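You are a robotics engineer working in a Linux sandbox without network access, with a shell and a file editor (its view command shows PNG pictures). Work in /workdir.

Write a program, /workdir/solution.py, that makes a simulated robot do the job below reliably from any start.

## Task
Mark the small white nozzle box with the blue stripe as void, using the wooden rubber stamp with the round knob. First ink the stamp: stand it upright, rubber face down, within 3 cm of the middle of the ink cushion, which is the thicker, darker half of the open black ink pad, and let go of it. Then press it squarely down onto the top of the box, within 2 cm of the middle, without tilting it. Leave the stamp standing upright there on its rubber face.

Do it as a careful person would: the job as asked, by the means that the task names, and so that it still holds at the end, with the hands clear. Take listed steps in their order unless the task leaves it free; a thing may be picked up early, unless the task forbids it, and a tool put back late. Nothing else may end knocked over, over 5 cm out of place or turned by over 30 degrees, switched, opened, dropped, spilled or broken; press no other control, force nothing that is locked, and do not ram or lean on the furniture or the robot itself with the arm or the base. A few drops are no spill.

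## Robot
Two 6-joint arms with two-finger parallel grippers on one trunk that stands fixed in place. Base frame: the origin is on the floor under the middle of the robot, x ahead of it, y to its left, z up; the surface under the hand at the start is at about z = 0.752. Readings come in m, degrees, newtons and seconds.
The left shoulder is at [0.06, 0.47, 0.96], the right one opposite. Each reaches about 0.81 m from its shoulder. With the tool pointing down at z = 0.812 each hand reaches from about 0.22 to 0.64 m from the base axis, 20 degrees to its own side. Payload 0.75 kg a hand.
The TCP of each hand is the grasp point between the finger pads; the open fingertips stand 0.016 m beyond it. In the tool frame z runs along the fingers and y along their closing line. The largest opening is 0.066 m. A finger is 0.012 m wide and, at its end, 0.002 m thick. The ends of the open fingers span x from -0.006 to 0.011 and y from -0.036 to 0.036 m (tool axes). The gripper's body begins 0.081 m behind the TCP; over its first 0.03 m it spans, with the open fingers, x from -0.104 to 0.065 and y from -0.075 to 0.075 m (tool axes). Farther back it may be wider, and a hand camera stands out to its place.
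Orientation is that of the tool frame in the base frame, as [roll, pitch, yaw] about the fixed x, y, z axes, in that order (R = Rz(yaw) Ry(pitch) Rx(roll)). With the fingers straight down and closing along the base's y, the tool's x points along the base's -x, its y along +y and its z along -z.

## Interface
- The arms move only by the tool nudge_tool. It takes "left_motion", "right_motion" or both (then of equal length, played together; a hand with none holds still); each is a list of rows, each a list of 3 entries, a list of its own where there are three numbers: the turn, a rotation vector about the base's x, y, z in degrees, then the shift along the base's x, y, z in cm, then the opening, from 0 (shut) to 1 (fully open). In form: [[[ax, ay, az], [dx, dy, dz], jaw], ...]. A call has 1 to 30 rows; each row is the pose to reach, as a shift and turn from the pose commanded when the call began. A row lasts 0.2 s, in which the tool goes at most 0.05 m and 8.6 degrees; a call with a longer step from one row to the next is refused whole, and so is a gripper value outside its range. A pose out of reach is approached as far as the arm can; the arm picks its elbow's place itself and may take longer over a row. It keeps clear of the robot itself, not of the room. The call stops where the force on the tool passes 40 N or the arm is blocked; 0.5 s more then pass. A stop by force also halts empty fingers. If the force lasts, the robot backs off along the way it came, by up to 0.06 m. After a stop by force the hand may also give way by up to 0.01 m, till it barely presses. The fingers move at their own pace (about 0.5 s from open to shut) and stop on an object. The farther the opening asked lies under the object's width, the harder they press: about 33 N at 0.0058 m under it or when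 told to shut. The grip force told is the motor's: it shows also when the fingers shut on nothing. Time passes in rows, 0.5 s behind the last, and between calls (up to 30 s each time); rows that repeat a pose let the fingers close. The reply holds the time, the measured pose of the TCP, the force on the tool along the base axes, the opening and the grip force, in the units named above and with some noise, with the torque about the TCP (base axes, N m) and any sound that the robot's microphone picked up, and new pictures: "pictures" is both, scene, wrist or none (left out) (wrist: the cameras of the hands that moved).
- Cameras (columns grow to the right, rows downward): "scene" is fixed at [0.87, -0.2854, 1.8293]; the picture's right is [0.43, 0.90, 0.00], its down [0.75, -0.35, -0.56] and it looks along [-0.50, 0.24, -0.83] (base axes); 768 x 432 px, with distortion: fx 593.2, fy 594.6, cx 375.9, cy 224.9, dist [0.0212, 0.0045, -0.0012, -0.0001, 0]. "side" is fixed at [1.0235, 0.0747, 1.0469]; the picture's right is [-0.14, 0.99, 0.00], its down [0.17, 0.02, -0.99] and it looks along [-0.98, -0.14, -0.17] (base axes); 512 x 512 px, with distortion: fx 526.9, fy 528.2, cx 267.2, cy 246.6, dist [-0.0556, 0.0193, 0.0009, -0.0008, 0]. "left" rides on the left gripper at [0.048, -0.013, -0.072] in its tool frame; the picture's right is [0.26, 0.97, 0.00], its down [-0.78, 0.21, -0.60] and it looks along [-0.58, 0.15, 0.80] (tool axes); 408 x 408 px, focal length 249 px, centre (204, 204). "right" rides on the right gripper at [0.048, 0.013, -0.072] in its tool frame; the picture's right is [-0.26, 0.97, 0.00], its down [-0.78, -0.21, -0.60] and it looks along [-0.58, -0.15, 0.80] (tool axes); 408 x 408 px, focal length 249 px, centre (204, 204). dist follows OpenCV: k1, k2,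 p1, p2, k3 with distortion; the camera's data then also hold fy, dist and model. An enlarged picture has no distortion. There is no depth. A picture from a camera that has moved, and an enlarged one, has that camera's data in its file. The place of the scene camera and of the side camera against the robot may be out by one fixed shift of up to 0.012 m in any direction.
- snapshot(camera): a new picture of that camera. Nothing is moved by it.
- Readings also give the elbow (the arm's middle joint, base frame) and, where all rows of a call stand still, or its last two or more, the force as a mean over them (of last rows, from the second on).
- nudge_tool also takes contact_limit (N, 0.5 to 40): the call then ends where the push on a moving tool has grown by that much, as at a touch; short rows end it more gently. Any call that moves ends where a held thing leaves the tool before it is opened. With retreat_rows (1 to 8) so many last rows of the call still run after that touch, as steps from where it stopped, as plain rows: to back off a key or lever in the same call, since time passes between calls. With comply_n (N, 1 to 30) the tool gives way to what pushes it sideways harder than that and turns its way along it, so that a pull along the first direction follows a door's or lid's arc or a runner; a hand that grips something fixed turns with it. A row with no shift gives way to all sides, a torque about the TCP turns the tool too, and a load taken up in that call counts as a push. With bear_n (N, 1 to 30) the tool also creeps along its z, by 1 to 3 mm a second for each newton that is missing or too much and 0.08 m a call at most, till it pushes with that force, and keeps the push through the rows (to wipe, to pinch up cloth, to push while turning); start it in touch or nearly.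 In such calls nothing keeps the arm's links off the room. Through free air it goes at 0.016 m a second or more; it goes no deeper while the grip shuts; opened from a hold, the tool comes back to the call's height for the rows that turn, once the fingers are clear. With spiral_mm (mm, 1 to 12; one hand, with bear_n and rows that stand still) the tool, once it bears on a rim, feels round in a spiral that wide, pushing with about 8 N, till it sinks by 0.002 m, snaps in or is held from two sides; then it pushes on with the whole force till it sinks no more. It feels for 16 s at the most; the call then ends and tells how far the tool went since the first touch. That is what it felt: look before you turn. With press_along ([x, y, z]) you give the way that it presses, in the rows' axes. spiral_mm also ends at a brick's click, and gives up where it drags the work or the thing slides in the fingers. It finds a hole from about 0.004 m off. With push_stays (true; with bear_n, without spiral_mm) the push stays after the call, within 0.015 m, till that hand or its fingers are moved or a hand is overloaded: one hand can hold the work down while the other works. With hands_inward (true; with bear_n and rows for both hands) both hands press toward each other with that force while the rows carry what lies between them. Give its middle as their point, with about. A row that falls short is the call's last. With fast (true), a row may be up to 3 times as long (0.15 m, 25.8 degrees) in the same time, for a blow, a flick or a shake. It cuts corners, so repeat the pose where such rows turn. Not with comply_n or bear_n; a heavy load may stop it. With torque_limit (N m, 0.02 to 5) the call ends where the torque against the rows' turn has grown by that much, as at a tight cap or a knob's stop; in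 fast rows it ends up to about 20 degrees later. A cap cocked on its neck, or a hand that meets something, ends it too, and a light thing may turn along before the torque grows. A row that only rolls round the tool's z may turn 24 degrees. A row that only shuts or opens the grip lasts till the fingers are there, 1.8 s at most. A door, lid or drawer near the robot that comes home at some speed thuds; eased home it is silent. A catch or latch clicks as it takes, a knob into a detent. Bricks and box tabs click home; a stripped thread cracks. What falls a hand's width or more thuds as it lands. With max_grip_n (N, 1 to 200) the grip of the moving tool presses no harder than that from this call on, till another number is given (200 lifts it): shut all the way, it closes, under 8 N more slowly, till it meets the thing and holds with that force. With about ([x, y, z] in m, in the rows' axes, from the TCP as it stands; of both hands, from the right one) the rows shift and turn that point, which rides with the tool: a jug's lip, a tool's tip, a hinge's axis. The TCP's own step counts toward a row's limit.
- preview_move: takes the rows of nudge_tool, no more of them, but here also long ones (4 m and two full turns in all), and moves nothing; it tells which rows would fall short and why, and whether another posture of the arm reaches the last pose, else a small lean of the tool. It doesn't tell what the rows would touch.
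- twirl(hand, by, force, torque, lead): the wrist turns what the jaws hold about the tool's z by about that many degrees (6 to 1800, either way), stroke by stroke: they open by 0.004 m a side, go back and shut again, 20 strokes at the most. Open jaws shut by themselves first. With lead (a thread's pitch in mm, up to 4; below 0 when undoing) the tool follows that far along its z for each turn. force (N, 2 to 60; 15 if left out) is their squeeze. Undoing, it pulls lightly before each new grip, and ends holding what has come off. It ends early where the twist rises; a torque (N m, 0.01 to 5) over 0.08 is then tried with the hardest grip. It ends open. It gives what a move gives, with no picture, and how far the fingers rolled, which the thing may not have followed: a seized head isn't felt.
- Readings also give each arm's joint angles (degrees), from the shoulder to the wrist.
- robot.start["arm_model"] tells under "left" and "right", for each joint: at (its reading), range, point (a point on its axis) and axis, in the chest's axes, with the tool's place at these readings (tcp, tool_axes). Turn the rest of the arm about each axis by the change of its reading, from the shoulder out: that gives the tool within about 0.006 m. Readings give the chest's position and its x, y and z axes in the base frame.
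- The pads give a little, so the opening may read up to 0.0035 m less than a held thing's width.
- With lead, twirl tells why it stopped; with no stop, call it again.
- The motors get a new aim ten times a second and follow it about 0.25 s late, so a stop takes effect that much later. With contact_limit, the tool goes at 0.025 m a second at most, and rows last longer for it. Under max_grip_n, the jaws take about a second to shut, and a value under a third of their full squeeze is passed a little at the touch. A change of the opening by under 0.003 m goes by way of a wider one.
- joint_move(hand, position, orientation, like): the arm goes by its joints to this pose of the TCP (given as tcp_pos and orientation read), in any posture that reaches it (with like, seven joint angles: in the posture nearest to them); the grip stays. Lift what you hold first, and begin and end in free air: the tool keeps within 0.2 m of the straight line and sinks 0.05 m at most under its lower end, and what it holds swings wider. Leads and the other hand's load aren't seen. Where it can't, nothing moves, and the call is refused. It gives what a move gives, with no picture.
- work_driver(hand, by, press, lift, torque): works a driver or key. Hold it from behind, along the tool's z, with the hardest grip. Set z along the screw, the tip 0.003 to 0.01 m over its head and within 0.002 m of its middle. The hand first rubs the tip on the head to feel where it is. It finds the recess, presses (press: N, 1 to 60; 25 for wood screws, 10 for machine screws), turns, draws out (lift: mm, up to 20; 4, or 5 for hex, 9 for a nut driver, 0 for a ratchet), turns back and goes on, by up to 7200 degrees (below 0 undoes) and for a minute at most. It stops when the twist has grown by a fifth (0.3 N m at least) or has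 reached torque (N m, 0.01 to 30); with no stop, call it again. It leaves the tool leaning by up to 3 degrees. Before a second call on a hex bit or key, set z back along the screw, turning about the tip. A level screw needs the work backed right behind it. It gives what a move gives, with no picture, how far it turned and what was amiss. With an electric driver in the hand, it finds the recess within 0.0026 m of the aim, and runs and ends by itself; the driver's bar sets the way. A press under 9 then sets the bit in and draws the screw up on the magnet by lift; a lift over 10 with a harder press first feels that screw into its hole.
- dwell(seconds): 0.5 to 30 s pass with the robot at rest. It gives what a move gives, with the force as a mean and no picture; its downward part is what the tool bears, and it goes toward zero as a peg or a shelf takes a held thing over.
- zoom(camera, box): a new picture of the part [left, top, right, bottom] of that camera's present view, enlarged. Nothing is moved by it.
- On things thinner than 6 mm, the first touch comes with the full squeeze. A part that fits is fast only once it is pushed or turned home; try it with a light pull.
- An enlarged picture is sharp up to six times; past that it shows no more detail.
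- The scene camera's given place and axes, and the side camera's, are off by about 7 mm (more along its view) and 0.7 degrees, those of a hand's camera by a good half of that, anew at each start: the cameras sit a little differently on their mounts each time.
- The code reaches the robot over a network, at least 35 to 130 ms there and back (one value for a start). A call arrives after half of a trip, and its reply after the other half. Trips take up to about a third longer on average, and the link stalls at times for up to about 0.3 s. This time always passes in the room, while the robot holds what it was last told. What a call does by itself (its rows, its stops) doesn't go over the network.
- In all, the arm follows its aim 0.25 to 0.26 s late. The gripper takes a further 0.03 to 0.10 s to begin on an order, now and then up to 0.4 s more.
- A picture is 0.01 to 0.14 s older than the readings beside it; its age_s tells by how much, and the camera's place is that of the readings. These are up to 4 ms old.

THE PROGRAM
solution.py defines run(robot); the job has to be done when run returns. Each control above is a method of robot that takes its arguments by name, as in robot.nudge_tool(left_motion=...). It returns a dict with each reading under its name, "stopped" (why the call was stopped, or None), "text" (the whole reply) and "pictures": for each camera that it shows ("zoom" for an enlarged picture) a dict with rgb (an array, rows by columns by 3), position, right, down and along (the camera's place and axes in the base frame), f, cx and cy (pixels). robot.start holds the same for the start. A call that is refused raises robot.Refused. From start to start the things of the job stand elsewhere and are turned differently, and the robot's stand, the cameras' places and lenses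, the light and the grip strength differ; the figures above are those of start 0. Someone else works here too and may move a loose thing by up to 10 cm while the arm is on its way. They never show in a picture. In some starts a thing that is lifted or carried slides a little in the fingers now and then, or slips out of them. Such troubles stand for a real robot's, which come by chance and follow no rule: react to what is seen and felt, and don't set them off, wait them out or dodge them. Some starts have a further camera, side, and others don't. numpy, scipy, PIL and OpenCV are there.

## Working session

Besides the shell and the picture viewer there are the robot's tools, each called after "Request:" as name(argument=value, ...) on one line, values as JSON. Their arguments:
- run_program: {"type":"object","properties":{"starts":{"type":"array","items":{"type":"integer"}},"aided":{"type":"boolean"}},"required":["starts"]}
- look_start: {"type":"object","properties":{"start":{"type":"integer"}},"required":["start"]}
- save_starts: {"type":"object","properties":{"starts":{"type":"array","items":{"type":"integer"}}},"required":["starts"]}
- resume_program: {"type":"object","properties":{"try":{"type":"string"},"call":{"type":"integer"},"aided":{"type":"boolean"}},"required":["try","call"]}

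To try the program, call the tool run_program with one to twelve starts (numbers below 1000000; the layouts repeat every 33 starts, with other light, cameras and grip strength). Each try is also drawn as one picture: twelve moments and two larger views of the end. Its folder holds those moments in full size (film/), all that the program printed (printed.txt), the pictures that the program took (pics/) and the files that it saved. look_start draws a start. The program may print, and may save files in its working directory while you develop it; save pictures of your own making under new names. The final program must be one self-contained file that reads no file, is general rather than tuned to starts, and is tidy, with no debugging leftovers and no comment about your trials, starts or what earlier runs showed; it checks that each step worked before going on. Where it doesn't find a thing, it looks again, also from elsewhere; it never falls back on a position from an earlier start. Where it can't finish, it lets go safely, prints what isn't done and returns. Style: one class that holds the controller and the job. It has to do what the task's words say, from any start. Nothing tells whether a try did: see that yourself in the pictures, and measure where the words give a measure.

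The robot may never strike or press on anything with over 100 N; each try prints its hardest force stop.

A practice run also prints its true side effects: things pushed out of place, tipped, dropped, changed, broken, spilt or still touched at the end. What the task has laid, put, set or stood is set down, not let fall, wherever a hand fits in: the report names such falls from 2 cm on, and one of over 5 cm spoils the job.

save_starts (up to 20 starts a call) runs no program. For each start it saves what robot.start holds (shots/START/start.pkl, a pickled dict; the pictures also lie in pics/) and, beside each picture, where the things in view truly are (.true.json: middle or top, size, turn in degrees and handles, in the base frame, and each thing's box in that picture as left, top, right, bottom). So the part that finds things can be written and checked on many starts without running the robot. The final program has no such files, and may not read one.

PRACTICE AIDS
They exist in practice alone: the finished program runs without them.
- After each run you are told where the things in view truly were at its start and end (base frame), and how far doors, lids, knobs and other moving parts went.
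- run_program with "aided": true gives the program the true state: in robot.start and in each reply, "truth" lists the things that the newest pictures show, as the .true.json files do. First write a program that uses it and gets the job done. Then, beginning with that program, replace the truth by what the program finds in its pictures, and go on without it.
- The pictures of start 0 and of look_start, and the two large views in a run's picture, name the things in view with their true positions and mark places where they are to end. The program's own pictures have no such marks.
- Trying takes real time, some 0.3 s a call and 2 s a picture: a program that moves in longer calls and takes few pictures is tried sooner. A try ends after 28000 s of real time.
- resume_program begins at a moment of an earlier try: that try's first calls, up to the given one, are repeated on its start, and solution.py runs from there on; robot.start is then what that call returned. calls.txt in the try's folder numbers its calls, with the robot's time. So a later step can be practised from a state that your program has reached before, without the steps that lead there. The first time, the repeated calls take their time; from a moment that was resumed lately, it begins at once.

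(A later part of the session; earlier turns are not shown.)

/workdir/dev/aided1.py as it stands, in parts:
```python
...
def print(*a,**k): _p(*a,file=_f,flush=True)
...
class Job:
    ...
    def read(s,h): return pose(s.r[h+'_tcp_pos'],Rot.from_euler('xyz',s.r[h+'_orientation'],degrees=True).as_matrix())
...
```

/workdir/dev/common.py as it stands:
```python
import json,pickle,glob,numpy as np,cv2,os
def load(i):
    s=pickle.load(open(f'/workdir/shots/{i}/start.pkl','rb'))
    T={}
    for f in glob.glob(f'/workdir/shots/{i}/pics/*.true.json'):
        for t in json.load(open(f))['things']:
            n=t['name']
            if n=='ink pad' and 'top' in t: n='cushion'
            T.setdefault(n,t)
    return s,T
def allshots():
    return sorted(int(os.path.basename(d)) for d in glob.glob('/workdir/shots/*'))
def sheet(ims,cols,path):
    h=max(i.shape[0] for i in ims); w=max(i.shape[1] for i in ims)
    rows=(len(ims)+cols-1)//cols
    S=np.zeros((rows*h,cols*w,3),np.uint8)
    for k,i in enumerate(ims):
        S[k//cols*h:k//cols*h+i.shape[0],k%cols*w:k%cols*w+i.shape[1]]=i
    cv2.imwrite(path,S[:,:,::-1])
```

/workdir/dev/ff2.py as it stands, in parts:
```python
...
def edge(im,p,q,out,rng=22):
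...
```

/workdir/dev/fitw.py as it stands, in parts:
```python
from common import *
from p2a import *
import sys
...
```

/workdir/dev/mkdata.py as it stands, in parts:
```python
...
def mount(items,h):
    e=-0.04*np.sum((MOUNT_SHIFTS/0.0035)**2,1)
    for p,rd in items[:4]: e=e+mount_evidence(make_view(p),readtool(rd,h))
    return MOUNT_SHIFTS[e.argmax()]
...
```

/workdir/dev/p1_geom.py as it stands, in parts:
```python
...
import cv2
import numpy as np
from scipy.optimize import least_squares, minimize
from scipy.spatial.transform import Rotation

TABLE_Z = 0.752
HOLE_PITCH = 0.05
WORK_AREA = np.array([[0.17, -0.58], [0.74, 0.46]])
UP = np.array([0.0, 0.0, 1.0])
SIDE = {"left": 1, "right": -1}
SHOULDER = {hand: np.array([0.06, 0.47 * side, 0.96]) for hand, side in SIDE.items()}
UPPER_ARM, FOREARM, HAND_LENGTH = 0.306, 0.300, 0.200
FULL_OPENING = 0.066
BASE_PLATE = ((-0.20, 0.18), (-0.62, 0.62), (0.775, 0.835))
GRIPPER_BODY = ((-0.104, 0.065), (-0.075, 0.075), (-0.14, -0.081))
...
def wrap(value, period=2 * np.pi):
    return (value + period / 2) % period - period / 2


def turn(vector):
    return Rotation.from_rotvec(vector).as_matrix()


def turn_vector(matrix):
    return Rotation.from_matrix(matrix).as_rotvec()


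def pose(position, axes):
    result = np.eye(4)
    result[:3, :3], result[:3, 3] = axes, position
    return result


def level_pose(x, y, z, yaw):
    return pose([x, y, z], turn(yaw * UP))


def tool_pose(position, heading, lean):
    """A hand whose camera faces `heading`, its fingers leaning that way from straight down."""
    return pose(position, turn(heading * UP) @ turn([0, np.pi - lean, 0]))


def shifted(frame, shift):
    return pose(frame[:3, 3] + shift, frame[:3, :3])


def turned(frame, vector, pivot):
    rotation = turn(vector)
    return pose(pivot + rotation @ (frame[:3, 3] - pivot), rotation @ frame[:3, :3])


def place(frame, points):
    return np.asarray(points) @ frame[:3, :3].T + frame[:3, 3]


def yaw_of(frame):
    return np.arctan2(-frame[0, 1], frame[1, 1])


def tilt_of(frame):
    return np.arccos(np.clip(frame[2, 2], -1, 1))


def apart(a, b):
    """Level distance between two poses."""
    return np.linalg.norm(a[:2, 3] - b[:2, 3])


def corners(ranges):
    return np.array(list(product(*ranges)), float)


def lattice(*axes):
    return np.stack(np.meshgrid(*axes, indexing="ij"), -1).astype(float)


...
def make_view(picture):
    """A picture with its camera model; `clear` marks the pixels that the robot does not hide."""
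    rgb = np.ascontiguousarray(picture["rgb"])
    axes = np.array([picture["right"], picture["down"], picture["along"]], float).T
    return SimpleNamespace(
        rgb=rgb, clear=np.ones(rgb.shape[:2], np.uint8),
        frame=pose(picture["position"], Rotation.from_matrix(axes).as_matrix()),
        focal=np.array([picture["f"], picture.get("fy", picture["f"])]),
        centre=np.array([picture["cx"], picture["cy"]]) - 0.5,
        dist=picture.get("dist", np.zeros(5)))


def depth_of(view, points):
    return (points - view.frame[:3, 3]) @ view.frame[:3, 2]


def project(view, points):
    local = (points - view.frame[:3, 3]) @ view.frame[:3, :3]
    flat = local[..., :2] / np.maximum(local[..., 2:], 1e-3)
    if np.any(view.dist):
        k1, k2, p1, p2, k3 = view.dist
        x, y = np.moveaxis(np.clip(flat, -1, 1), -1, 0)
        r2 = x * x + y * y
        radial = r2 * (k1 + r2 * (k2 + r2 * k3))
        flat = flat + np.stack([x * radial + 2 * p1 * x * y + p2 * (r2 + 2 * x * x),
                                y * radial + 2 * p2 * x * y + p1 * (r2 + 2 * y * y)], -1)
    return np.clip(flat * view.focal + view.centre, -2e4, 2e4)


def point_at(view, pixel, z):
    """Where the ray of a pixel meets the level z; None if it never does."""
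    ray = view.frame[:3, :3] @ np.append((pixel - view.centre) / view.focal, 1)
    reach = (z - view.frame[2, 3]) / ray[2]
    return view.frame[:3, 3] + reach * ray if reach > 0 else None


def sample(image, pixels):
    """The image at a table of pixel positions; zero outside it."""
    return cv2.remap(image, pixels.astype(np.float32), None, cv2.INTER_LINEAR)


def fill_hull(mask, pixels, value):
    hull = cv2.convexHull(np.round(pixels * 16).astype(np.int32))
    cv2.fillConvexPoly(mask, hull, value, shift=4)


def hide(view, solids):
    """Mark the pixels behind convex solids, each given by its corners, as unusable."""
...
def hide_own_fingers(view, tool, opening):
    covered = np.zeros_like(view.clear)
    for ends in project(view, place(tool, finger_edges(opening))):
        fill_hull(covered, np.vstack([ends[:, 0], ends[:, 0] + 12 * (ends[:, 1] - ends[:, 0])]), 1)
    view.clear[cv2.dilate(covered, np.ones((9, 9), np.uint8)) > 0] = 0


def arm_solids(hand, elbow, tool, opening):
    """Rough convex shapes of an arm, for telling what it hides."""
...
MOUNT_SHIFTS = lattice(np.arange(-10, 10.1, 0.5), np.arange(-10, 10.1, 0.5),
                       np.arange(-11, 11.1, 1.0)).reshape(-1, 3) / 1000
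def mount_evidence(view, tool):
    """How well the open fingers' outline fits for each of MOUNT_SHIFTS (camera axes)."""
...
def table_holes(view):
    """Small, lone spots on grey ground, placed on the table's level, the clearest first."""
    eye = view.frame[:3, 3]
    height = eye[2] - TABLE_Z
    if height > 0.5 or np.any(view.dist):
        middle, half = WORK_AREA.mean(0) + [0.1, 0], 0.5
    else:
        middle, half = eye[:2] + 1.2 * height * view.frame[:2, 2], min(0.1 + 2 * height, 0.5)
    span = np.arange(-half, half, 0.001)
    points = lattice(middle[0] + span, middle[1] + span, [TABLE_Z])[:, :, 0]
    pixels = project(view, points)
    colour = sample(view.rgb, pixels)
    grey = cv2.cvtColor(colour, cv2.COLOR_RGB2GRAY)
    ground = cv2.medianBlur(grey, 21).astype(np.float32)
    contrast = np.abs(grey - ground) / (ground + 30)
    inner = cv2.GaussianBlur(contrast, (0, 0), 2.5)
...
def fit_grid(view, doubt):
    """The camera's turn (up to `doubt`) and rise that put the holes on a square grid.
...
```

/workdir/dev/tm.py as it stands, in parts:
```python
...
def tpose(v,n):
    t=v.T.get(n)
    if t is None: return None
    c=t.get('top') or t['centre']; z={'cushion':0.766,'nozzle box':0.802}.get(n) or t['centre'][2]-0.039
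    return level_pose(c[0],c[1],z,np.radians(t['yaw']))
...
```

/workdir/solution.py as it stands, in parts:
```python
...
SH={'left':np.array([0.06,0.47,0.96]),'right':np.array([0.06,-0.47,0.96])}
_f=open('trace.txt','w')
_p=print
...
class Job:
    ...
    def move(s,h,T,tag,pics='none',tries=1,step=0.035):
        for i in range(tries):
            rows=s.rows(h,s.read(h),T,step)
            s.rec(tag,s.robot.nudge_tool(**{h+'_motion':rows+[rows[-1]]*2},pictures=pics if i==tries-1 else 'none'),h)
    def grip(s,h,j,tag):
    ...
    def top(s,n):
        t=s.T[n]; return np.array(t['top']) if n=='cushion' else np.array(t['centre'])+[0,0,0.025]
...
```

```bash
cd /workdir/dev
cat > p2_vision.py <<'EOF'
from p1_geom import *  # DEV


# ---------------------------------------------------------------- pad and box

def outline(x0, x1, y0, y1, width, signs=(1, 1)):
    """The four strips along a rectangle's sides."""
    w = width / 2
    return ([(x0, x1, y - w, y + w, signs[0]) for y in (y0, y1)]
            + [(x - w, x + w, y0, y1, signs[1]) for x in (x0, x1)])


# A flat thing's look is a list of terms: (level, cue, weight, rectangles). A rectangle is
# (x from, x to, y from, y to, sign), in mm from the middle of the face that takes the stamp.
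PAD = SimpleNamespace(
    name="ink cushion", top=0.766, face=(0.048, 0.029), extent=((-0.055, 0.055), (-0.036, 0.108)),
    tolerance=0.02, skew=np.radians(20), push=6, terms=[
        (0.766, "light", -6, [(-46, 46, -27, 27, 1)]),
        (0.766, "rough", -42, [(-43, 43, -24, 24, 1)]),
        (0.766, "line", 29, outline(-51.5, 51.5, -32.5, 32.5, 3, (-1, -1))
         + outline(-55, 55, -36, 36, 3) + outline(-47, 47, -28, 28, 3)),
        (0.766, "edge", 29, outline(-52, 52, -33, 33, 6, (-1, 1))),
        (0.766, "known", -16, [(-55, 55, -36, 112, 1)]),
        (0.758, "light", 7, [(-46, 46, 48, 98, 1)]),
        (0.758, "edge", 13, outline(-53, 53, 39, 107, 7, (-1, 1))[1:])])
BOX = SimpleNamespace(
    name="nozzle box", top=0.802, face=(0.045, 0.030), extent=((-0.045, 0.045), (-0.030, 0.030)),
    tolerance=0.015, skew=np.radians(90), push=12, terms=[
        (0.802, "blue", 14, [(-45, 45, 16, 30, 1)]),
        (0.802, "blue", -20, [(-45, 45, -30, 14, 1)]),
        (0.802, "colour", -20, [(-60, 60, 33, 90, 1), (-60, -47, 10, 33, 1), (47, 60, 10, 33, 1)]),
        (0.802, "red", 10, [(-26, 26, -23, -11, 1)]),
        (0.802, "light", 8, [(-45, 45, -30, -24, 1), (-45, 45, -10, -5, 1), (-45, 45, 12, 15, 1)]),
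        (0.802, "rough", 8, [(-39, 39, -4, 11, 1)]),
        (0.802, "edge", 28, outline(-45, 45, -30, 30, 4, (-1, 1)) + [(-45, 45, 14, 18, -1)]),
        (0.802, "known", -29, [(-45, 45, -30, 30, 1)])])


def blur(image, sigma):
    return cv2.GaussianBlur(image, (0, 0), sigma)


def tones_of(view):
    """Each pixel's brightness, red and blue as logs, free of the camera's colour cast."""
    logs = np.log(blur(view.rgb.astype(np.float32), 0.6) + 4)
    tint = logs[..., [0, 2]] - logs[..., [1]]
    grey = (np.abs(tint).max(2) < 0.25) & (view.clear > 0) & (np.abs(logs[..., 1] - 4.5) < 1)
    return np.dstack([logs.mean(2), tint - (np.median(tint[grey], axis=0) if grey.any() else 0)])


def level_cues(view, xs, ys, z):
    """What a picture shows on a level, in 1 mm cells; each cue is zero where nothing is seen."""
    points = lattice(xs, ys, [z])[:, :, 0]
    pixels = project(view, points)
    distance = np.linalg.norm(points - view.frame[:3, 3], axis=-1)
    grain = distance ** 1.5 / np.sqrt(view.frame[2, 3] - z) / view.focal
    clear = ((sample(view.clear, pixels) > 0) & (grain < 0.004)).astype(np.float32)
    tones = blur(tones_of(view), max(0.0004 / grain.min(), 0.3))
    light, red, blue = np.moveaxis(sample(tones, pixels), -1, 0)

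    def mean_light(size):
        return cv2.blur(light * clear, (size, size)) / (cv2.blur(clear, (size, size)) + 1e-4)

    along_x, along_y = np.gradient(blur(light, 0.9))
    power = along_x ** 2 + along_y ** 2 + 0.0004
    blueness, redness = np.clip((blue - red - 0.2) / 0.3, 0, 1), np.clip((red - 0.1) / 0.15, 0, 1)
    cues = {"known": 1, "light": np.tanh((light - mean_light(101)) / 0.3),
            "line": np.tanh((blur(light, 0.7) - mean_light(9)) / 0.1),
            "rough": 1 - 0.0004 / power, "edge": (along_x ** 2 - along_y ** 2) / power,
            "slanted edge": 2 * along_x * along_y / power,
            "blue": blueness, "red": redness, "colour": np.maximum(blueness, redness)}
    known = cv2.erode(clear, np.ones((5, 5), np.uint8))
    return {name: cue * known for name, cue in cues.items()}


def stencil(rectangles, reach):
    """A term's rectangles as a picture of 1 mm cells around the thing's origin, of unit weight."""
    span = np.arange(-reach, reach + 1)

    def cover(low, high):
        return np.clip(np.minimum(span - low, high - span) + 0.5, 0, 1)

    total = sum(sign * np.outer(cover(x0, x1), cover(y0, y1)) for x0, x1, y0, y1, sign in rectangles)
    return (total / np.abs(total).sum()).astype(np.float32)


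def find_flat(thing, view, middle, half, yaws=np.radians(np.arange(0, 360, 5))):
    """The pose that fits the pad or box best within `half` of `middle`.

    Its merit is about 15 for a clear and whole view; `shown` is the share of its face in view.
    """
    step, reach = 3, 126
    counts = np.ceil(np.broadcast_to(half, 2) * 1000 / step).astype(int)
    xs, ys = (m + np.arange(-n * step - reach, n * step + reach + 1) / 1000 for m, n in zip(middle, counts))

    def coarse(image):
        return cv2.blur(image, (step, step))[::step, ::step].astype(np.float32)

    levels = {z: level_cues(view, xs, ys, z) for z in {term[0] for term in thing.terms}}
    merit = np.zeros((len(yaws), *(2 * counts + 1)), np.float32)
    for z, name, weight, rectangles in thing.terms:
        cue, slanted = coarse(levels[z][name]), coarse(levels[z]["slanted edge"])
        mask = weight * step ** 2 * coarse(stencil(rectangles, reach))
        for k, yaw in enumerate(yaws):
            spin = cv2.getRotationMatrix2D((reach // step,) * 2, np.degrees(yaw), 1)
            seen = np.float32(cue * np.cos(2 * yaw) + slanted * np.sin(2 * yaw)) if name == "edge" else cue
            merit[k] += cv2.matchTemplate(seen, cv2.warpAffine(mask, spin, mask.shape), cv2.TM_CCORR)
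    k, *cell = np.unravel_index(merit.argmax(), merit.shape)
    found = level_pose(*(middle + (cell - counts) * step / 1000), thing.top, yaws[k])
    face = lattice(*(np.linspace(-size, size, 9) for size in thing.face), [0])[:, :, 0]
    return SimpleNamespace(pose=found, merit=merit.max(), shown=sample(view.clear, project(view, place(found, face))).mean())


# ---------------------------------------------------------------- stamp

# The stamp's axes start in the middle of its rubber face; z runs up the handle.
KNOB = np.array([0.0, 0.0, 0.061])
HANDLE = ((17, 8.1), (34, 7.0), (44, 9.7), (55, 14.8), (62, 15.5), (69, 13.2), (74, 8.2), (78, 1.0))
CIRCLE = np.array([[np.cos(a), np.sin(a), 0] for a in np.radians(np.arange(0, 360, 15))])
RINGS = np.array([radius * CIRCLE + z * UP for z, radius in HANDLE]) / 1000
BLOCK = corners(((-0.0281, 0.0281), (-0.0128, 0.0128), (0.0037, 0.0153)))[:, None] + 0.002 * np.vstack([CIRCLE[::3], UP])
STAMP_WOOD = [part.reshape(-1, 3) for part in (BLOCK, RINGS[:2], RINGS[1:3], RINGS[2:])]
STAMP_LABEL = corners(((-0.0254, 0.0254), (-0.0148,), (0.0, 0.0134)))
STAMP_BOUNDS = [corners(((-0.033, 0.033), (-0.018, 0.018), (-0.002, 0.020))),
                corners(((-0.012, 0.012), (-0.012, 0.012), (0.020, 0.045))),
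                corners(((-0.017, 0.017), (-0.017, 0.017), (0.045, 0.080)))]
# How it can rest: standing, on either long side, on either end; the turn and its origin's height.
RESTS = (([0, 0, 0], 0.0), ([np.pi / 2, 0, 0], 0.015), ([-np.pi / 2, 0, 0], 0.015),
         ([0, 1.87, 0], 0.034), ([0, -1.87, 0], 0.034))


def wood_in(view):
    """How much each pixel looks like the stamp's wood, from 0 to 1."""
    light, red, blue = np.moveaxis(tones_of(view), -1, 0)
    warmth = red - blue
    hue = red / np.maximum(warmth, 0.1)
    small = np.ones((3, 3), np.uint8)
    woody = (warmth > 0.32) & (hue < 0.58) & ((hue > 0.24) | (view.rgb[..., 0] > 240))
    woody = cv2.morphologyEx(woody.astype(np.float32), cv2.MORPH_OPEN, small)
    # Unlike their ratio, the difference of red and blue falls to a half just at a blurred edge.
    excess = np.exp(light - (red + blue) / 3) * (np.exp(red) - np.exp(blue))
    nearby = cv2.dilate(excess * woody, small, iterations=2)
    edges = np.clip(2 * excess / (nearby + 1e-3) - 0.5, 0, 1) * (nearby > 0)
    return np.maximum(edges, cv2.erode(woody * np.clip(4 * warmth - 1.2, 0, 1), small)).astype(np.float32)


def stamp_window(view, wood, middle):
    """The wood and the clear pixels around a point in cells of about 1 mm, and a painter of stamps."""
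    zoom = max(depth_of(view, middle), 0.03) / view.focal / 0.001
    offset = 70 - zoom * project(view, middle)
    pixels = (lattice(np.arange(140), np.arange(140))[..., ::-1] - offset) / zoom

    def paint(stamp):
        canvas = np.zeros((420, 420), np.uint8)
        shapes = [(solid, 255) for solid in STAMP_WOOD]
        if (view.frame[:3, 3] - place(stamp, STAMP_LABEL[0])) @ stamp[:3, 1] < 0:
            shapes.insert(1, (STAMP_LABEL, 0))
        for solid, value in shapes:
            fill_hull(canvas, 3 * (zoom * project(view, place(stamp, solid)) + offset) + 1, value)
        return cv2.resize(canvas, (140, 140), interpolation=cv2.INTER_AREA) / np.float32(255)

    return sample(blur(wood, max(0.4 / zoom, 0.3)), pixels), sample(view.clear.astype(np.float32), pixels), paint


def overlap_of(shape, wood, known):
    near = known * (blur(shape, 5) > 0.02)
    return np.sum(np.minimum(shape, wood) * near) / (np.sum(np.maximum(shape, wood) * near) + 100)


def fit_stamp(view, guess, doubt, axes=np.eye(3)):
    """Fit the stamp's outline; `doubt` tells how far the knob may shift and turn along `axes`."""
    wood, known, paint = stamp_window(view, wood_in(view), place(guess, 0.04 * UP))

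    def moved(x):
        return shifted(turned(guess, axes @ x[3:], place(guess, KNOB)), axes @ x[:3])

    def residuals(x, softness):
        misses = blur((paint(moved(x)) - wood) * known, softness)[::2, ::2].ravel()
        return np.concatenate([0.7 * np.sqrt(softness) * misses / (1 + 10 * misses ** 2) ** 0.25, x / doubt])

    def slopes(x, softness):
        steps = np.diag([0.0003] * 3 + [0.006] * 3) * softness
        return np.array([(residuals(x + s, softness) - residuals(x - s, softness)) / (2 * s.sum()) for s in steps]).T

    x = np.zeros(6)
    for softness in (4.0, 1.0):
        x = least_squares(residuals, x, slopes, args=(softness,), x_scale=[0.003] * 3 + [0.06] * 3,
                          max_nfev=14, ftol=1e-3).x
    shape = paint(moved(x))
    return SimpleNamespace(pose=moved(x), overlap=overlap_of(shape, wood, known),
                           shown=np.sum(shape * known) / (np.sum(shape) + 1))


def find_stamp(view, floors):
    """The stamp at rest on one of `floors`, each a level and a test of points; None if unseen."""
    wood = wood_in(view)
    count, labels, stats, middles = cv2.connectedComponentsWithStats(
        cv2.morphologyEx(np.uint8(wood > 0.5) * view.clear, cv2.MORPH_CLOSE, np.ones((5, 5), np.uint8)))
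    guesses = []
    for blob, (floor, bears) in product(np.argsort(-stats[1:, cv2.CC_STAT_AREA])[:12] + 1, floors):
        middle = point_at(view, middles[blob], floor + 0.025)
        if middle is None or not bears(middle):
            continue
        size = stats[blob, cv2.CC_STAT_AREA] * (1000 * depth_of(view, middle) / view.focal) ** 2
        if not 300 < size < 5000:
            continue
        seen, known, paint = stamp_window(view, wood * (labels == blob), middle)
        for (tip, height), yaw in product(RESTS, np.radians(np.arange(0, 360, 20))):
            guess = pose([*middle[:2], floor + height], turn(yaw * UP) @ turn(tip))
            bulk = place(guess, 0.035 * UP)
            guess = shifted(guess, point_at(view, middles[blob], bulk[2]) - bulk)
            guesses.append((overlap_of(paint(guess), seen, known), height > 0, guess))
    guesses.sort(key=lambda guess: -guess[0])
    standing, lying = ([guess for _, lies, guess in guesses if lies == kind][:3] for kind in (False, True))
    fits = [fit_stamp(view, guess, [0.03, 0.03, 0.003, 0.02, 0.02, 0.5]) for guess in standing]
    if not any(fit.overlap > 0.85 for fit in fits):
        fits += [fit_stamp(view, guess, [0.03, 0.03, 0.003, 0.05, 0.05, 0.5]) for guess in lying]
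    return max((fit for fit in fits if fit.overlap > 0.6 and fit.shown > 0.5),
               key=lambda fit: fit.overlap - 0.03 * tilt_of(fit.pose), default=None)
EOF
python3 - <<'EOF'
s=open('p1_geom.py').read()
a=s.index("    if np.any(view.dist):\n        k1"); b=s.index("    return np.clip(flat")
s=s[:a]+s[b:]
s=s.replace('''        focal=np.array([picture["f"], picture.get("fy", picture["f"])]),
        centre=np.array([picture["cx"], picture["cy"]]) - 0.5,
        dist=picture.get("dist", np.zeros(5)))''','''        focal=picture["f"], centre=np.array([picture["cx"], picture["cy"]]) - 0.5)''')
s=s.replace('''    if height > 0.5 or np.any(view.dist):
        middle, half = WORK_AREA.mean(0) + [0.1, 0], 0.5
    else:
        middle, half = eye''','''    middle, half = eye''')
open('p1_geom.py','w').write(s)
EOF
cat > t_all.py <<'EOF'
from common import *
from p2_vision import *
from tm import tpose
import sys,time
from multiprocessing import Pool
A=[v for v in pickle.load(open('A.pkl','rb')) if v.cam!='side' and v.grid][:int(sys.argv[1])]
for v in A: v.focal=v.focal[0]
def job(k):
    v=A[k]; o={}
    for n,M in(('cushion',PAD),('nozzle box',BOX)):
        F=tpose(v,n); t=time.time(); f=find_flat(M,v,WORK_AREA.mean(0),np.ptp(WORK_AREA,axis=0)/2)
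        o[n]=(apart(F,f.pose)*1000 if F is not None else 999,f.merit,f.shown,time.time()-t)
    t=time.time(); f=find_stamp(v,[(TABLE_Z,lambda p:np.all((p[:2]>WORK_AREA[0])&(p[:2]<WORK_AREA[1])))]); F=tpose(v,'rubber stamp')
    if f: o['stamp']=(apart(F,f.pose)*1000+np.degrees(tilt_of(f.pose)>0.5)*10,f.overlap,f.shown,time.time()-t,np.degrees(wrap(yaw_of(F)-yaw_of(f.pose),np.pi)))
    return o
if __name__=='__main__':
    cv2.setNumThreads(1)
    with Pool(2) as P: R=P.map(job,range(len(A)))
    for n in('cushion','nozzle box','stamp'):
        for c in('scene','left','right'):
            r=[(v.name,o[n]) for v,o in zip(A,R) if v.cam==c and n in o]; ok=np.array([x for _,x in r if x[0]<15]).reshape(-1,5 if n=='stamp' else 4)
            print(n,c,len(ok),'/',sum(v.cam==c for v in A),np.percentile(np.abs(ok),[0,50,100],axis=0).T.round(2).tolist() if len(ok) else '')
            print('    bad',sorted([(round(float(x[1]),1),round(float(x[2]),1),int(x[0]),nm) for nm,x in r if x[0]>=15],reverse=True)[:6])
EOF
time OMP_NUM_THREADS=1 python3 t_all.py 60
```

```text
cushion scene 22 / 22 [[1.0, 3.0, 4.47], [2.99, 17.88, 23.1], [1.0, 1.0, 1.0], [1.78, 1.95, 3.16]]
    bad []
cushion left 11 / 18 [[1.0, 3.0, 4.24], [8.03, 14.38, 21.54], [0.33, 0.88, 1.0], [1.73, 1.79, 3.01]]
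    bad [(6.3, 0.6, 80, 's4'), (4.6, 0.1, 313, 's1'), (4.1, 0.2, 412, 's17'), (3.9, 0.1, 40, 's18'), (3.2, 0.1, 79, 's9'), (3.0, 0.8, 72, 's16')]
cushion right 12 / 20 [[1.0, 2.91, 3.61], [6.51, 10.26, 21.59], [0.2, 0.57, 1.0], [1.77, 1.85, 2.52]]
    bad [(8.0, 0.1, 119, 's16'), (6.4, 0.2, 82, 's18'), (5.5, 0.3, 405, 's12'), (4.6, 0.0, 284, 's2'), (4.3, 0.3, 62, 's4'), (3.5, 0.1, 20, 's7')]
nozzle box scene 22 / 22 [[1.0, 2.83, 5.1], [4.72, 12.54, 19.48], [0.59, 1.0, 1.0], [1.62, 1.71, 3.06]]
    bad []
nozzle box left 0 / 18 
    bad [(5.6, 0.3, 411, 's13'), (3.3, 0.1, 325, 's0'), (2.6, 0.1, 288, 's1'), (2.3, 0.1, 270, 's2'), (2.1, 0.1, 378, 's4'), (2.1, 0.1, 297, 's19')]
nozzle box right 16 / 20 [[0.0, 2.24, 5.0], [5.71, 10.03, 14.18], [0.77, 1.0, 1.0], [1.55, 1.66, 2.82]]
    bad [(10.5, 0.3, 364, 's33'), (5.6, 0.2, 406, 's2'), (4.6, 0.1, 387, 's19'), (2.9, 0.2, 227, 's3')]
stamp scene 22 / 22 [[1.67, 2.72, 4.07], [0.78, 0.88, 0.91], [0.74, 1.0, 1.0], [0.64, 0.98, 2.08], [0.03, 0.42, 4.66]]
    bad []
stamp left 15 / 18 [[1.44, 1.86, 3.0], [0.88, 0.9, 0.92], [0.78, 1.0, 1.0], [0.57, 0.64, 1.12], [0.03, 0.34, 0.95]]
    bad []
stamp right 0 / 20 
    bad [(0.7, 0.7, 745, 's5')]
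real	2m29.363s
user	4m20.203s
sys	0m11.187s
```

```bash
cd /workdir/dev; python3 -c "
from common import *
s,T=load(0); print([(j['range']) for j in s['arm_model']['right']['joints']] if 'joints' in s['arm_model']['right'] else s['arm_model']['right'])"
python3 - <<'EOF'
s=open('p2_vision.py').read()
a=s.index('def find_stamp(view, floors)'); b=s.index('        size = stats[blob')
s=s[:a]+'''def find_stamp(view):
    """The stamp at rest on the table, the pad or the box; None if the view does not show it."""
    wood = wood_in(view)
    _, labels, stats, middles = cv2.connectedComponentsWithStats(
        cv2.morphologyEx(np.uint8(wood > 0.5) * view.clear, cv2.MORPH_CLOSE, np.ones((5, 5), np.uint8)))
    blobs = np.argsort(-stats[1:, cv2.CC_STAT_AREA])[:12] + 1
    guesses = []
    for blob, floor in product(blobs, (TABLE_Z, PAD.top, BOX.top)):
        middle = point_at(view, middles[blob], floor + 0.035)
        if middle is None or not in_work_area(middle):
            continue
'''+s[b:]
open('p2_vision.py','w').write(s)
s=open('p1_geom.py').read()
s=s.replace('''def corners(ranges):''','''def in_work_area(point):
    return np.all((point[:2] > WORK_AREA[0]) & (point[:2] < WORK_AREA[1]))


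def corners(ranges):''')
s=s.replace('''def yaw_of(frame):''','''def angle_between(a, b):
    return np.linalg.norm(turn_vector(a[:3, :3] @ b[:3, :3].T))


def yaw_of(frame):''')
s=s.replace("import numpy as np\nfrom scipy.optimize import least_squares, minimize","import numpy as np\nfrom numpy.linalg import inv, norm\nfrom scipy.optimize import least_squares").replace("np.linalg.norm(","norm(")
open('p1_geom.py','w').write(s)
EOF
sed -i 's/^from p2a import \*/from p2a import *\nfrom scipy.optimize import minimize/' fitw.py
cat > p3_job.py <<'EOF'
from p2_vision import *  # DEV


# ---------------------------------------------------------------- arms

PARKED = {hand: tool_pose([0.30, 0.42 * side, 1.05], -0.7 * side, 0) for hand, side in SIDE.items()}
EMPTY_HEIGHT = 0.96
CARRY_HEIGHT = 0.91
KNOB_IN_HAND = np.array([0.003, 0.0, -0.003])
HAND_OUTLINE = np.vstack([corners(GRIPPER_BODY), corners(((-0.008, 0.012), (-0.038, 0.038), (0.016,)))])
SEARCH_POINTS = lattice([0.30, 0.52], [0.0, -0.2, -0.4, 0.18, 0.36], [TABLE_Z]).reshape(-1, 3)


def wrist_of(hand, tool):
    """The wrist's place as seen from the shoulder, and its bearing."""
    wrist = tool[:3, 3] - HAND_LENGTH * tool[:3, 2] - SHOULDER[hand]
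    return wrist, np.arctan2(wrist[1], wrist[0])


def strain(hand, tool):
    """How awkward a pose is; infinite where the arm cannot take it or the hand meets the robot's base."""
    wrist, bearing = wrist_of(hand, tool)
    reach = norm(wrist)
    if not 0.2 < reach < 0.58:
        return np.inf
    outline_points = place(tool, HAND_OUTLINE)
    if np.any((outline_points[:, 0] < BASE_PLATE[0][1] + 0.008) & (outline_points[:, 2] < BASE_PLATE[2][1] + 0.015)):
        return np.inf
    slope = np.arccos(wrist[2] / reach)
    upper_arm = slope - np.arccos((UPPER_ARM ** 2 + reach ** 2 - FOREARM ** 2) / (2 * UPPER_ARM * reach))
    forearm = slope + np.arccos((FOREARM ** 2 + reach ** 2 - UPPER_ARM ** 2) / (2 * FOREARM * reach))
    axes = turn([0, -forearm, 0]) @ turn(-bearing * UP) @ tool[:3, :3]
    roll, bend, spin = np.degrees([np.arctan2(axes[1, 2], axes[0, 2]), np.arccos(np.clip(axes[2, 2], -1, 1)),
                                   np.arctan2(axes[2, 1], -axes[2, 0])])
    if np.degrees(upper_arm) > 78 or abs(roll) > 70 or not 15 < bend < 115 or abs(spin) > 140:
        return np.inf
    return 200 * max(0, reach - 0.54) + abs(roll) / 10 + (spin / 50) ** 2


def glide(hand, start, goal, step):
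    """Poses from start to goal: the wrist goes straight, the hand turns the way its joints allow."""
    def heading(tool):
        bearing = wrist_of(hand, tool)[1]
        return bearing + wrap(yaw_of(tool) - bearing)

    first, last = heading(start), heading(goal)
    rest = turn(-first * UP) @ start[:3, :3]
    tip = turn_vector(turn(-last * UP) @ goal[:3, :3] @ rest.T)
    way = goal[:3, 3] - start[:3, 3]
    count = int(1.5 * max(norm(way) / step, (abs(last - first) + norm(tip)) / 0.13)) + 1
    poses = []
    for even in np.linspace(0, 1, count + 1):
        share = even / 2 + (1 - np.cos(np.pi * even)) / 4
        axes = turn((first + share * (last - first)) * UP) @ turn(share * tip) @ rest
        swing = axes[:, 2] - (1 - share) * start[:3, 2] - share * goal[:3, 2]
        poses.append(pose(start[:3, 3] + share * way + HAND_LENGTH * swing * [1, 1, 0], axes))
    return poses


def at_height(tool, z):
    return shifted(tool, (z - tool[2, 3]) * UP)


def standing_on(spot, yaw):
    return level_pose(*spot[:3, 3], yaw)


def best_placing(hand, held, thing, spot):
    """The cost and the yaw of the easiest way to stand the held stamp on a spot, along its length."""
    best = (np.inf, None)
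    for skew, flip in product(np.radians(np.arange(-90, 90, 10)), (0, np.pi)):
        if abs(skew) <= thing.skew + 0.01:
            yaw = yaw_of(spot) + skew + flip
            tool = standing_on(spot, yaw) @ inv(held)
            cost = strain(hand, tool) + 15 * abs(skew)
            if cost < best[0] and strain(hand, at_height(tool, CARRY_HEIGHT)) < np.inf:
                best = (cost, yaw)
    return best


def best_grasp(stamp, thing, spot):
    """The hand and its pose at the knob that take the stamp to a spot most easily; None if none does."""
    best, best_cost = None, np.inf
    knob = place(stamp, KNOB)
    for lean, hand, heading in product(np.radians([0, 10, 20, 28, 35, 42, 50]), SIDE,
                                       np.radians(np.arange(-180, 180, 10))):
        tool = tool_pose(knob, heading, lean)
        tool = shifted(tool, -tool[:3, :3] @ KNOB_IN_HAND)
        cost = 35 * lean + max(strain(hand, tool), strain(hand, at_height(tool, CARRY_HEIGHT)))
        if cost < best_cost:
            cost += best_placing(hand, inv(tool) @ stamp, thing, spot)[0]
            if cost < best_cost:
                best, best_cost = (hand, tool), cost
    return best


# ---------------------------------------------------------------- the job

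class StampJob:
    """Inks the stamp and presses it onto the box. A step that goes wrong raises RuntimeError."""

    def __init__(self, robot):
        self.robot = robot
        self.readings = robot.start
        self.jaw = dict.fromkeys(SIDE, 1.0)
        self.hand = None      # the hand at work; the other one is parked
        self.held = None      # the stamp's pose in that hand's axes while it holds it
        self.inked = False
        self.hole = None      # one hole of the table, which anchors the common frame
        self.mount = {hand: [-0.04 * np.sum((MOUNT_SHIFTS / 0.0035) ** 2, 1)] for hand in SIDE}
        self.errors = {hand: [] for hand in SIDE}
        self.error = {hand: np.eye(4) for hand in SIDE}
        self.views = {hand: self.wrist_view(hand) for hand in SIDE}

    # ------------------------------------------------------------ readings and pictures

    def read_tool(self, hand):
        axes = Rotation.from_euler("xyz", self.readings[f"{hand}_orientation"], degrees=True)
        return pose(self.readings[f"{hand}_tcp_pos"], axes.as_matrix())

    def tool(self, hand):
        """The hand's true pose: its reading, corrected by the error last seen."""
        read, error = self.read_tool(hand), self.error[hand]
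        return pose(read[:3, 3] + error[:3, 3], error[:3, :3] @ read[:3, :3])

    def opening(self, hand):
        return self.readings[f"{hand}_gripper_width"]

    def hide_robot(self, view, hands):
        if view.frame[0, 3] < BASE_PLATE[0][1]:
            hide(view, [corners(BASE_PLATE)])
        for hand in hands:
            elbow = np.array(self.readings[f"{hand}_elbow"])
            hide(view, arm_solids(hand, elbow, self.read_tool(hand), self.opening(hand)))

    def wrist_view(self, hand):
        """The hand's newest picture in the common frame; it also tells the error of the hand's reading."""
        view, read = make_view(self.readings["pictures"][hand]), self.read_tool(hand)
        if self.opening(hand) > FULL_OPENING - 0.002 and len(self.mount[hand]) < 5:
            self.mount[hand].append(mount_evidence(view, read))
        view.frame = shifted(view.frame, view.frame[:3, :3] @ MOUNT_SHIFTS[sum(self.mount[hand]).argmax()])
        view.mount = inv(read) @ view.frame
        hide_own_fingers(view, read, self.opening(hand))
        view.open_field = view.clear.copy()
        self.hide_robot(view, set(SIDE) - {hand})

        joints = np.array(self.readings[f"{hand}_joint angles"])
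        known = self.errors[hand]
        if known:
            self.error[hand] = min(reversed(known), key=lambda seen: norm(seen[0] - joints))[1]
        view.frame = self.tool(hand) @ view.mount
        view.grid = fit_grid(view, np.radians(6 if known else 9))
        if view.grid:
            self.hole = view.grid.hole if self.hole is None else self.hole
            shift = np.append(wrap(self.hole - view.grid.hole, HOLE_PITCH), view.grid.rise)
            true = shifted(turned(view.frame, view.grid.turn, view.frame[:3, 3]), shift) @ inv(view.mount)
            self.error[hand] = pose(true[:3, 3] - read[:3, 3], true[:3, :3] @ read[:3, :3].T)
            known.append((joints, self.error[hand]))
            view.frame = true @ view.mount
        return view

    def scene_view(self):
        """The work area as the fixed camera sees it, good to a few centimetres."""
        whole = make_view(self.robot.start["pictures"]["scene"])
        pixels = project(whole, corners((*WORK_AREA.T, (TABLE_Z, TABLE_Z + 0.1))))
        box = np.clip([pixels.min(0), pixels.max(0)], 0, whole.clear.shape[::-1]).astype(int)
        view = make_view(self.robot.zoom(camera="scene", box=box.ravel().tolist())["pictures"]["zoom"])
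        self.hide_robot(view, SIDE)
        return view

    def look(self):
        """A picture from the working hand. A held stamp is measured in it and then masked."""
        self.stay(1, pictures="wrist")
        view = self.views[self.hand] = self.wrist_view(self.hand)
        if self.held is not None:
            self.measure_hold(view)
            hide_stamp(view, self.tool(self.hand) @ self.held)
        return view

    # ------------------------------------------------------------ motion

    def send(self, rows, **options):
        self.readings = self.robot.nudge_tool(**{f"{self.hand}_motion": rows}, **options)
        if self.readings["stopped"]:
            raise RuntimeError(f"the {self.hand} hand was stopped ({self.readings['stopped']})")
        if self.held is not None and self.opening(self.hand) < 0.012:
            raise RuntimeError("the stamp left the fingers")

    def stay(self, count, **options):
        self.send([[[0, 0, 0], [0, 0, 0], self.jaw[self.hand]]] * count, **options)

    def grip(self, jaw):
        self.jaw[self.hand] = jaw
        self.stay(3)

    def move(self, goal, tolerance=np.inf):
        """Go to a true pose; as the joints lag and stick, go again while it is missed by over `tolerance`."""
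        error = self.error[self.hand]
        aim = pose(goal[:3, 3] - error[:3, 3], error[:3, :3].T @ goal[:3, :3])
        for _ in range(4):
            path = glide(self.hand, self.read_tool(self.hand), aim, 0.035 if self.held is None else 0.022)
            for first in range(0, len(path) - 1, 28):
                start, *poses = path[first:first + 29]
                rows = [[np.degrees(turn_vector(tool[:3, :3] @ start[:3, :3].T)).tolist(),
                         (100 * (tool[:3, 3] - start[:3, 3])).tolist(), self.jaw[self.hand]] for tool in poses]
                self.send(rows + rows[-1:] * 2)
            if self.miss(goal) < tolerance:
                return

    def miss(self, goal):
        """How far the hand is from a pose; a turn counts by what it moves the stamp's face."""
        tool = self.tool(self.hand)
        return max(norm(tool[:3, 3] - goal[:3, 3]), 0.08 * angle_between(tool, goal))

    def rise(self):
        """Go straight up to where the hand and its load clear everything on the table."""
        tool, height = self.tool(self.hand), EMPTY_HEIGHT if self.held is None else CARRY_HEIGHT
        if tool[2, 3] < height - 0.02:
            self.move(at_height(tool, height), 0.015)

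    def use(self, hand):
        """Make a hand the working one, parking the one that worked before."""
        if self.hand not in (None, hand):
            self.rise()
            self.move(PARKED[self.hand])
        self.hand = hand

    # ------------------------------------------------------------ finding things

    def face(self, point):
        """Bring the working hand to where its camera sees a point well; a held stamp stays upright."""
        view, tool = self.views[self.hand], self.tool(self.hand)
        bearing = np.arctan2(*(point - SHOULDER[self.hand])[1::-1])
        if self.held is None:
            height = EMPTY_HEIGHT
            stances = [tool_pose([0, 0, 0], bearing, lean) for lean in np.radians([-10, 0, 10, 20, 30])]
        else:
            height = CARRY_HEIGHT
            upright = inv(self.held)
            stances = [turned(upright, (bearing - yaw_of(upright) + aside) * UP, np.zeros(3))
                       for aside in np.radians(np.arange(-60, 61, 20))]
        blank = SimpleNamespace(**{**vars(view), "frame": view.mount, "clear": np.ones_like(view.clear)})
        hide_own_fingers(blank, np.eye(4), self.opening(self.hand))
        if self.held is not None:
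            hide_stamp(blank, self.held)
        room = cv2.distanceTransform(np.pad(blank.clear, 1), cv2.DIST_L2, 3)[1:-1, 1:-1]
        span = np.arange(-0.3, 0.301, 0.02)
        places = lattice(point[0] + span, point[1] + span, [height])[:, :, 0]
        options = []
        for stance in stances:
            local = (point - places) @ stance[:3, :3]
            distance = norm(local - view.mount[:3, 3], axis=-1)
            free = sample(room, project(blank, local)) / view.focal * depth_of(blank, local)
            worth = np.minimum(free, 0.085) - 0.3 * distance
            options += [(w, p, stance) for w, p in zip(worth[free > 0.01], places[free > 0.01]) if p[0] > 0.2]
        for _, position, stance in sorted(options, key=lambda option: -option[0]):
            goal = pose(position, stance[:3, :3])
            if strain(self.hand, goal) < 10:
                self.rise()
                self.move(goal, 0.02)
                return True
        return False

    def seek(self, find, near=None):
        """Find a thing with a hand's camera: where it was, else where the fixed camera shows it, else anywhere.

        `find(view, middle, half)` gives a sighting or None. Returns the pose and the view that showed it.
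        """
        def places():
            if near is not None:
                yield near[:3, 3]
            for _ in range(2):
                sighting = find(self.scene_view(), WORK_AREA.mean(0), np.ptp(WORK_AREA, axis=0) / 2)
                if sighting:
                    yield sighting.pose[:3, 3]
                if self.held is None:
                    self.use(None)
            yield from SEARCH_POINTS

        for point in places():
            for _ in range(3):
                if self.held is None:
                    self.use("left" if point[1] > 0.05 else "right")
                if not self.face(point):
                    break
                view = self.look()
                sighting = find(view, point[:2], 0.15)
                if sighting and sighting.sure:
                    return sighting.pose, view
                if not sighting or norm(sighting.pose[:2, 3] - point[:2]) < 0.015:
                    break
                point = sighting.pose[:3, 3]
        return None, None

    def seek_flat(self, thing, near=None):
        def find(view, middle, half):
            sighting = find_flat(thing, view, middle, half)
            sighting.sure = sighting.merit > 6 and sighting.shown > 0.7
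            return sighting if sighting.merit > 2 else None

        spot, _ = self.seek(find, near)
        if spot is None:
            raise RuntimeError(f"the {thing.name} was not found")
        return spot

    def seek_stamp(self, near=None):
        def find(view, *_):
            sighting = find_stamp(view)
            if sighting:
                sighting.sure = sighting.overlap > 0.72 and sighting.shown > 0.85
            return sighting

        stamp, view = self.seek(find, near)
        if stamp is None:
            raise RuntimeError("the stamp was not found")
        return stamp, view

    # ------------------------------------------------------------ taking the stamp

    def measure_hold(self, view):
        """Follow the stamp if it has slid or turned between the pads."""
        tool = self.tool(self.hand)
        fit = fit_stamp(view, tool @ self.held, [0.004, 0.0005, 0.004, 0.08, 0.08, 0.08], tool[:3, :3])
        if fit.overlap < 0.6:
            raise RuntimeError("the stamp is not seen in the fingers")
        held = inv(tool) @ fit.pose
        if norm(held[:3, 3] - self.held[:3, 3]) > 0.003 or angle_between(held, self.held) > 0.05:
            self.held = held

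    def pick(self, hand, grasp, stamp):
        """Come down on the knob in stages, aiming anew at each, and shut the fingers on it."""
        self.use(hand)
        self.rise()
        self.move(at_height(shifted(grasp, -0.10 * grasp[:3, 2]), EMPTY_HEIGHT))
        for distance, tolerance in ((0.10, 0.02), (0.04, 0.006), (0.0, 0.003)):
            for _ in range(4):
                goal = shifted(grasp, -distance * grasp[:3, 2])
                self.move(goal, tolerance)
                view = self.look()
                fit = fit_stamp(view, stamp, [0.02, 0.02, 0.006, 0.03, 0.03, 0.2])
                if fit.overlap < 0.75:
                    fit = find_stamp(view)
                if fit is None or apart(fit.pose, stamp) > 0.03 or abs(tilt_of(fit.pose) - tilt_of(stamp)) > 0.3:
                    raise RuntimeError("the stamp is no longer where it stood")
                grasp = shifted(grasp, place(fit.pose, KNOB) - place(stamp, KNOB))
                stamp = fit.pose
                if self.miss(shifted(grasp, -distance * grasp[:3, 2])) < 1.2 * tolerance:
                    break
        self.grip(0.0)
        if not 0.02 < self.opening(hand) < 0.036:
            raise RuntimeError("the fingers did not shut on the knob")
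        knob = place(inv(self.tool(hand)), place(stamp, KNOB)) * [1, 0, 1]
        axes = self.tool(hand)[:3, :3].T @ turn(yaw_of(stamp) * UP)
        self.held = pose(knob - axes @ KNOB, axes)
        self.look()
        self.rise()

    # ------------------------------------------------------------ setting it down

    def hover(self, thing, spot):
        """Lower the stamp to just over a spot, checking on the way that the thing is still there.

        Returns the spot as last seen, or None if it seems to have gone.
        """
        _, yaw = best_placing(self.hand, self.held, thing, spot)
        if yaw is None:
            raise RuntimeError(f"the {thing.name} is out of this hold's reach")

        def goal(gap):
            return shifted(standing_on(spot, yaw) @ inv(self.held), gap * UP)

        self.move(at_height(goal(0), CARRY_HEIGHT), 0.015)
        for gap, tolerance in ((0.035, 0.008), (0.012, 0.003)):
            for _ in range(4):
                self.move(goal(gap), tolerance)
                view = self.look()
                here = find_flat(thing, view, spot[:2, 3], 0.009, yaw_of(spot) + np.radians([-5, 0, 5]))
                if here.merit > 5:
                    spot = here.pose
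                if self.miss(goal(gap)) < 1.3 * tolerance:
                    break
        return spot

    def press(self, thing):
        """Bear straight down on the stamp and check that its face rests on the thing's top."""
        self.stay(15, bear_n=thing.push, press_along=[0, 0, -1])
        self.look()
        stamp = self.tool(self.hand) @ self.held
        if abs(stamp[2, 3] - thing.top) > 0.009:
            raise RuntimeError(f"the stamp did not come to rest on the {thing.name}")
        return stamp

    def let_go(self):
        """Open the fingers and draw them off the knob."""
        self.held = None
        self.grip(1.0)
        tool = self.tool(self.hand)
        self.move(shifted(tool, -0.07 * tool[:3, 2]), 0.02)
        self.rise()

    # ------------------------------------------------------------ the steps

    def stamp_on(self, thing, near=None):
        """Take the stamp, press it onto a thing, let go and check it. Returns where it stands."""
        spot = self.seek_flat(thing)
        stamp, _ = self.seek_stamp(near)
        plan = best_grasp(stamp, thing, spot)
        if plan is None:
            raise RuntimeError(f"no hand reaches both the stamp and the {thing.name}")
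        self.pick(*plan, stamp)
        spot = self.hover(thing, self.seek_flat(thing, spot))
        stamp = self.press(thing)
        self.let_go()
        stamp, view = self.seek_stamp(stamp)
        hide_stamp(view, stamp)
        seen = find_flat(thing, view, stamp[:2, 3], 0.12)
        if seen.merit > 6:
            spot = seen.pose
        if apart(stamp, spot) > thing.tolerance or tilt_of(stamp) > 0.15 or abs(stamp[2, 3] - thing.top) > 0.012:
            raise RuntimeError(f"the stamp does not stand on the middle of the {thing.name}")
        return stamp

    def run(self):
        for hand in SIDE:
            self.use(hand)
        self.use(None)
        stamp = self.stamp_on(PAD)
        self.stamp_on(BOX, stamp)
        self.use(None)


def run(robot):
    StampJob(robot).run()
EOF
cat >> p2_vision.py <<'EOF'


def hide_stamp(view, stamp):
    hide(view, [place(stamp, solid) for solid in STAMP_BOUNDS])
EOF
cat > p4_dev.py <<'EOF'
from p3_job import *  # DEV
import pickle as _pk, time as _tm, traceback as _tb
_LOG=[]; _F=[None]; _T={}; _N=[0]
def _say(*a): print(*a,file=_F[0],flush=True)
def _r(x,k=1000): return str(np.round(np.asarray(x,float)*k).astype(int).tolist()).replace(', ',',')
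def _p(P): return f"{_r(P[:3,3])} y{np.degrees(yaw_of(P)):.0f} t{np.degrees(tilt_of(P)):.1f}"
def _tr(r):
    for t in r.get('truth',[]): _T['cushion' if 'top' in t and t['name']=='ink pad' else t['name']]=t
def _ts(n):
    t=_T.get(n)
    return '' if not t else f" TRUE {_r(t.get('top') or t['centre'])} y{t['yaw']} t{t.get('tilt')}"
class _Bot:
    def __init__(s,r): s._r=r; s.start=r.start; s.Refused=r.Refused; _tr(r.start)
    def __getattr__(s,n):
        def f(**k):
            r=getattr(s._r,n)(**k); _N[0]+=1; _tr(r); h='left' if 'left_motion' in k else 'right'
            if n=='nudge_tool':
                rows=k[h+'_motion']; extra=[l for l in r['text'].split('\n') if not l.startswith(('left','right','time','chest','pictures','truth'))]
                _say(f"  #{_N[0]} t{r['time_s']} {h[0]} n{len(rows)} d{_r(rows[-1][1],10)} -> {_r(r[h+'_tcp_pos'])} F{_r(r[h+'_ft_force'],1)} w{r[h+'_gripper_width']*1000:.1f}",r['stopped'] or '',extra or '',{a:b for a,b in k.items() if 'motion' not in a and a!='pictures'} or '')
            else: _say(f"  #{_N[0]} {n} {k}")
            return r
        return f
def _wrapf(name,fmt):
    f=globals()[name]
    def g(*a,**k):
        t=_tm.process_time(); r=f(*a,**k); m=fmt(r,*a)
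        if m: _say('   ',name,m,f"({_tm.process_time()-t:.1f}s)")
        return r
    globals()[name]=g
_IN=[0]
def _fs(r,*a): return None if _IN[0] else f"{_p(r.pose)} ov{r.overlap:.2f} sh{r.shown:.2f}"+_ts('rubber stamp')
_find0=find_stamp
def find_stamp(*a):
    _IN[0]=1; r=_find0(*a); _IN[0]=0; return r
_wrapf('fit_stamp',_fs); _wrapf('find_stamp',lambda r,*a:_fs(r) if r else 'None')
_wrapf('find_flat',lambda r,th,v,m,h,*a:f"{th.name[-3:]} h{np.max(h):.2f} {_p(r.pose)} m{r.merit:.1f} sh{r.shown:.2f}"+_ts('cushion' if th is PAD else 'nozzle box'))
_wrapf('best_grasp',lambda r,*a:'None' if not r else f"{r[0]} head{np.degrees(yaw_of(r[1])):.0f} lean{180-np.degrees(tilt_of(r[1])):.0f}")
def _wrapm(name):
    f=getattr(StampJob,name)
    def g(s,*a,**k):
        if name not in('wrist_view','scene_view'): _say(name.upper(),*[x.name for x in a if hasattr(x,'name')])
        r=f(s,*a,**k)
        if name in('wrist_view','scene_view'):
            h=a[0] if a else 'scene'; import copy; v=copy.copy(r); v.clear=r.clear.copy(); v.n=_N[0]; v.cam=h; v.T=dict(_T); v.held=s.held; v.tool=s.tool(h) if a else None; _LOG.append(v)
            if a: _say(f"    view{len(_LOG)-1} {h[0]} grid {r.grid.count if r.grid else None} err {_r(s.error[h][:3,3])} {_r(turn_vector(s.error[h][:3,:3]),57.3)}")
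            else: _say(f"    view{len(_LOG)-1} scene {r.rgb.shape}")
        return r
    setattr(StampJob,name,g)
for _m in dir(StampJob):
    if _m in('wrist_view','scene_view','seek_flat','seek_stamp','pick','hover','press','let_go','stamp_on','recover','put_aside','stand_up','set_down'): _wrapm(_m)
_run0=run
def run(robot):
    _F[0]=open('trace.txt','w'); _LOG.clear(); _N[0]=0; _T.clear(); t=_tm.process_time()
    try: _run0(_Bot(robot))
    except Exception as e: _say(_tb.format_exc()); print('EXC',repr(e))
    finally: _pk.dump(_LOG,open('views.pkl','wb')); print('calls',_N[0],'views',len(_LOG),'cpu',round(_tm.process_time()-t))
EOF
cat > build.sh <<'EOF'
#!/bin/bash
# build.sh [dev]
cd /workdir/dev; cat p1_geom.py p2_vision.py p3_job.py $([ "$1" = dev ] && echo p4_dev.py) | grep -v '# DEV$' > ../solution.py; python3 -m py_compile ../solution.py; rm -rf ../__pycache__; wc -l ../solution.py
EOF
chmod +x build.sh; ./build.sh dev
```

```text
{'at': [51.0, 11.97, 0.0, 75.1, 0.11, 93.68, 50.88], 'range': [[-175.0, 175.0], [-104.0, 70.0], [0.0, 0.0], [2.0, 178.0], [-175.0, 175.0], [-105.0, 126.0], [-175.0, 175.0]], 'point': [[0.06, -0.47, -0.0481], [0.06, -0.47, 0.0], [0.06, -0.47, 0.0], [0.1358, -0.3764, 0.2811], [0.2615, -0.2212, 0.2914], [0.3244, -0.1435, 0.2965], [0.3233, -0.1445, 0.1918]], 'axis': [[0.0, 0.0, 1.0], [-0.7772, 0.6293, 0.0], [0.0, 0.0, 0.0], [-0.7772, 0.6293, 0.0], [0.6285, 0.7761, 0.0512], [-0.7772, 0.6292, 0.0019], [-0.0097, -0.0089, -0.9999]], 'slides': [False, False, False, False, False, False, False], 'tcp': [0.3225, -0.1453, 0.0968], 'tool_axes': [[-1.0, -0.0013, 0.009], [-0.0014, 1.0, -0.0089], [-0.0089, -0.0089, -0.9999]]}
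985 ../solution.py
```

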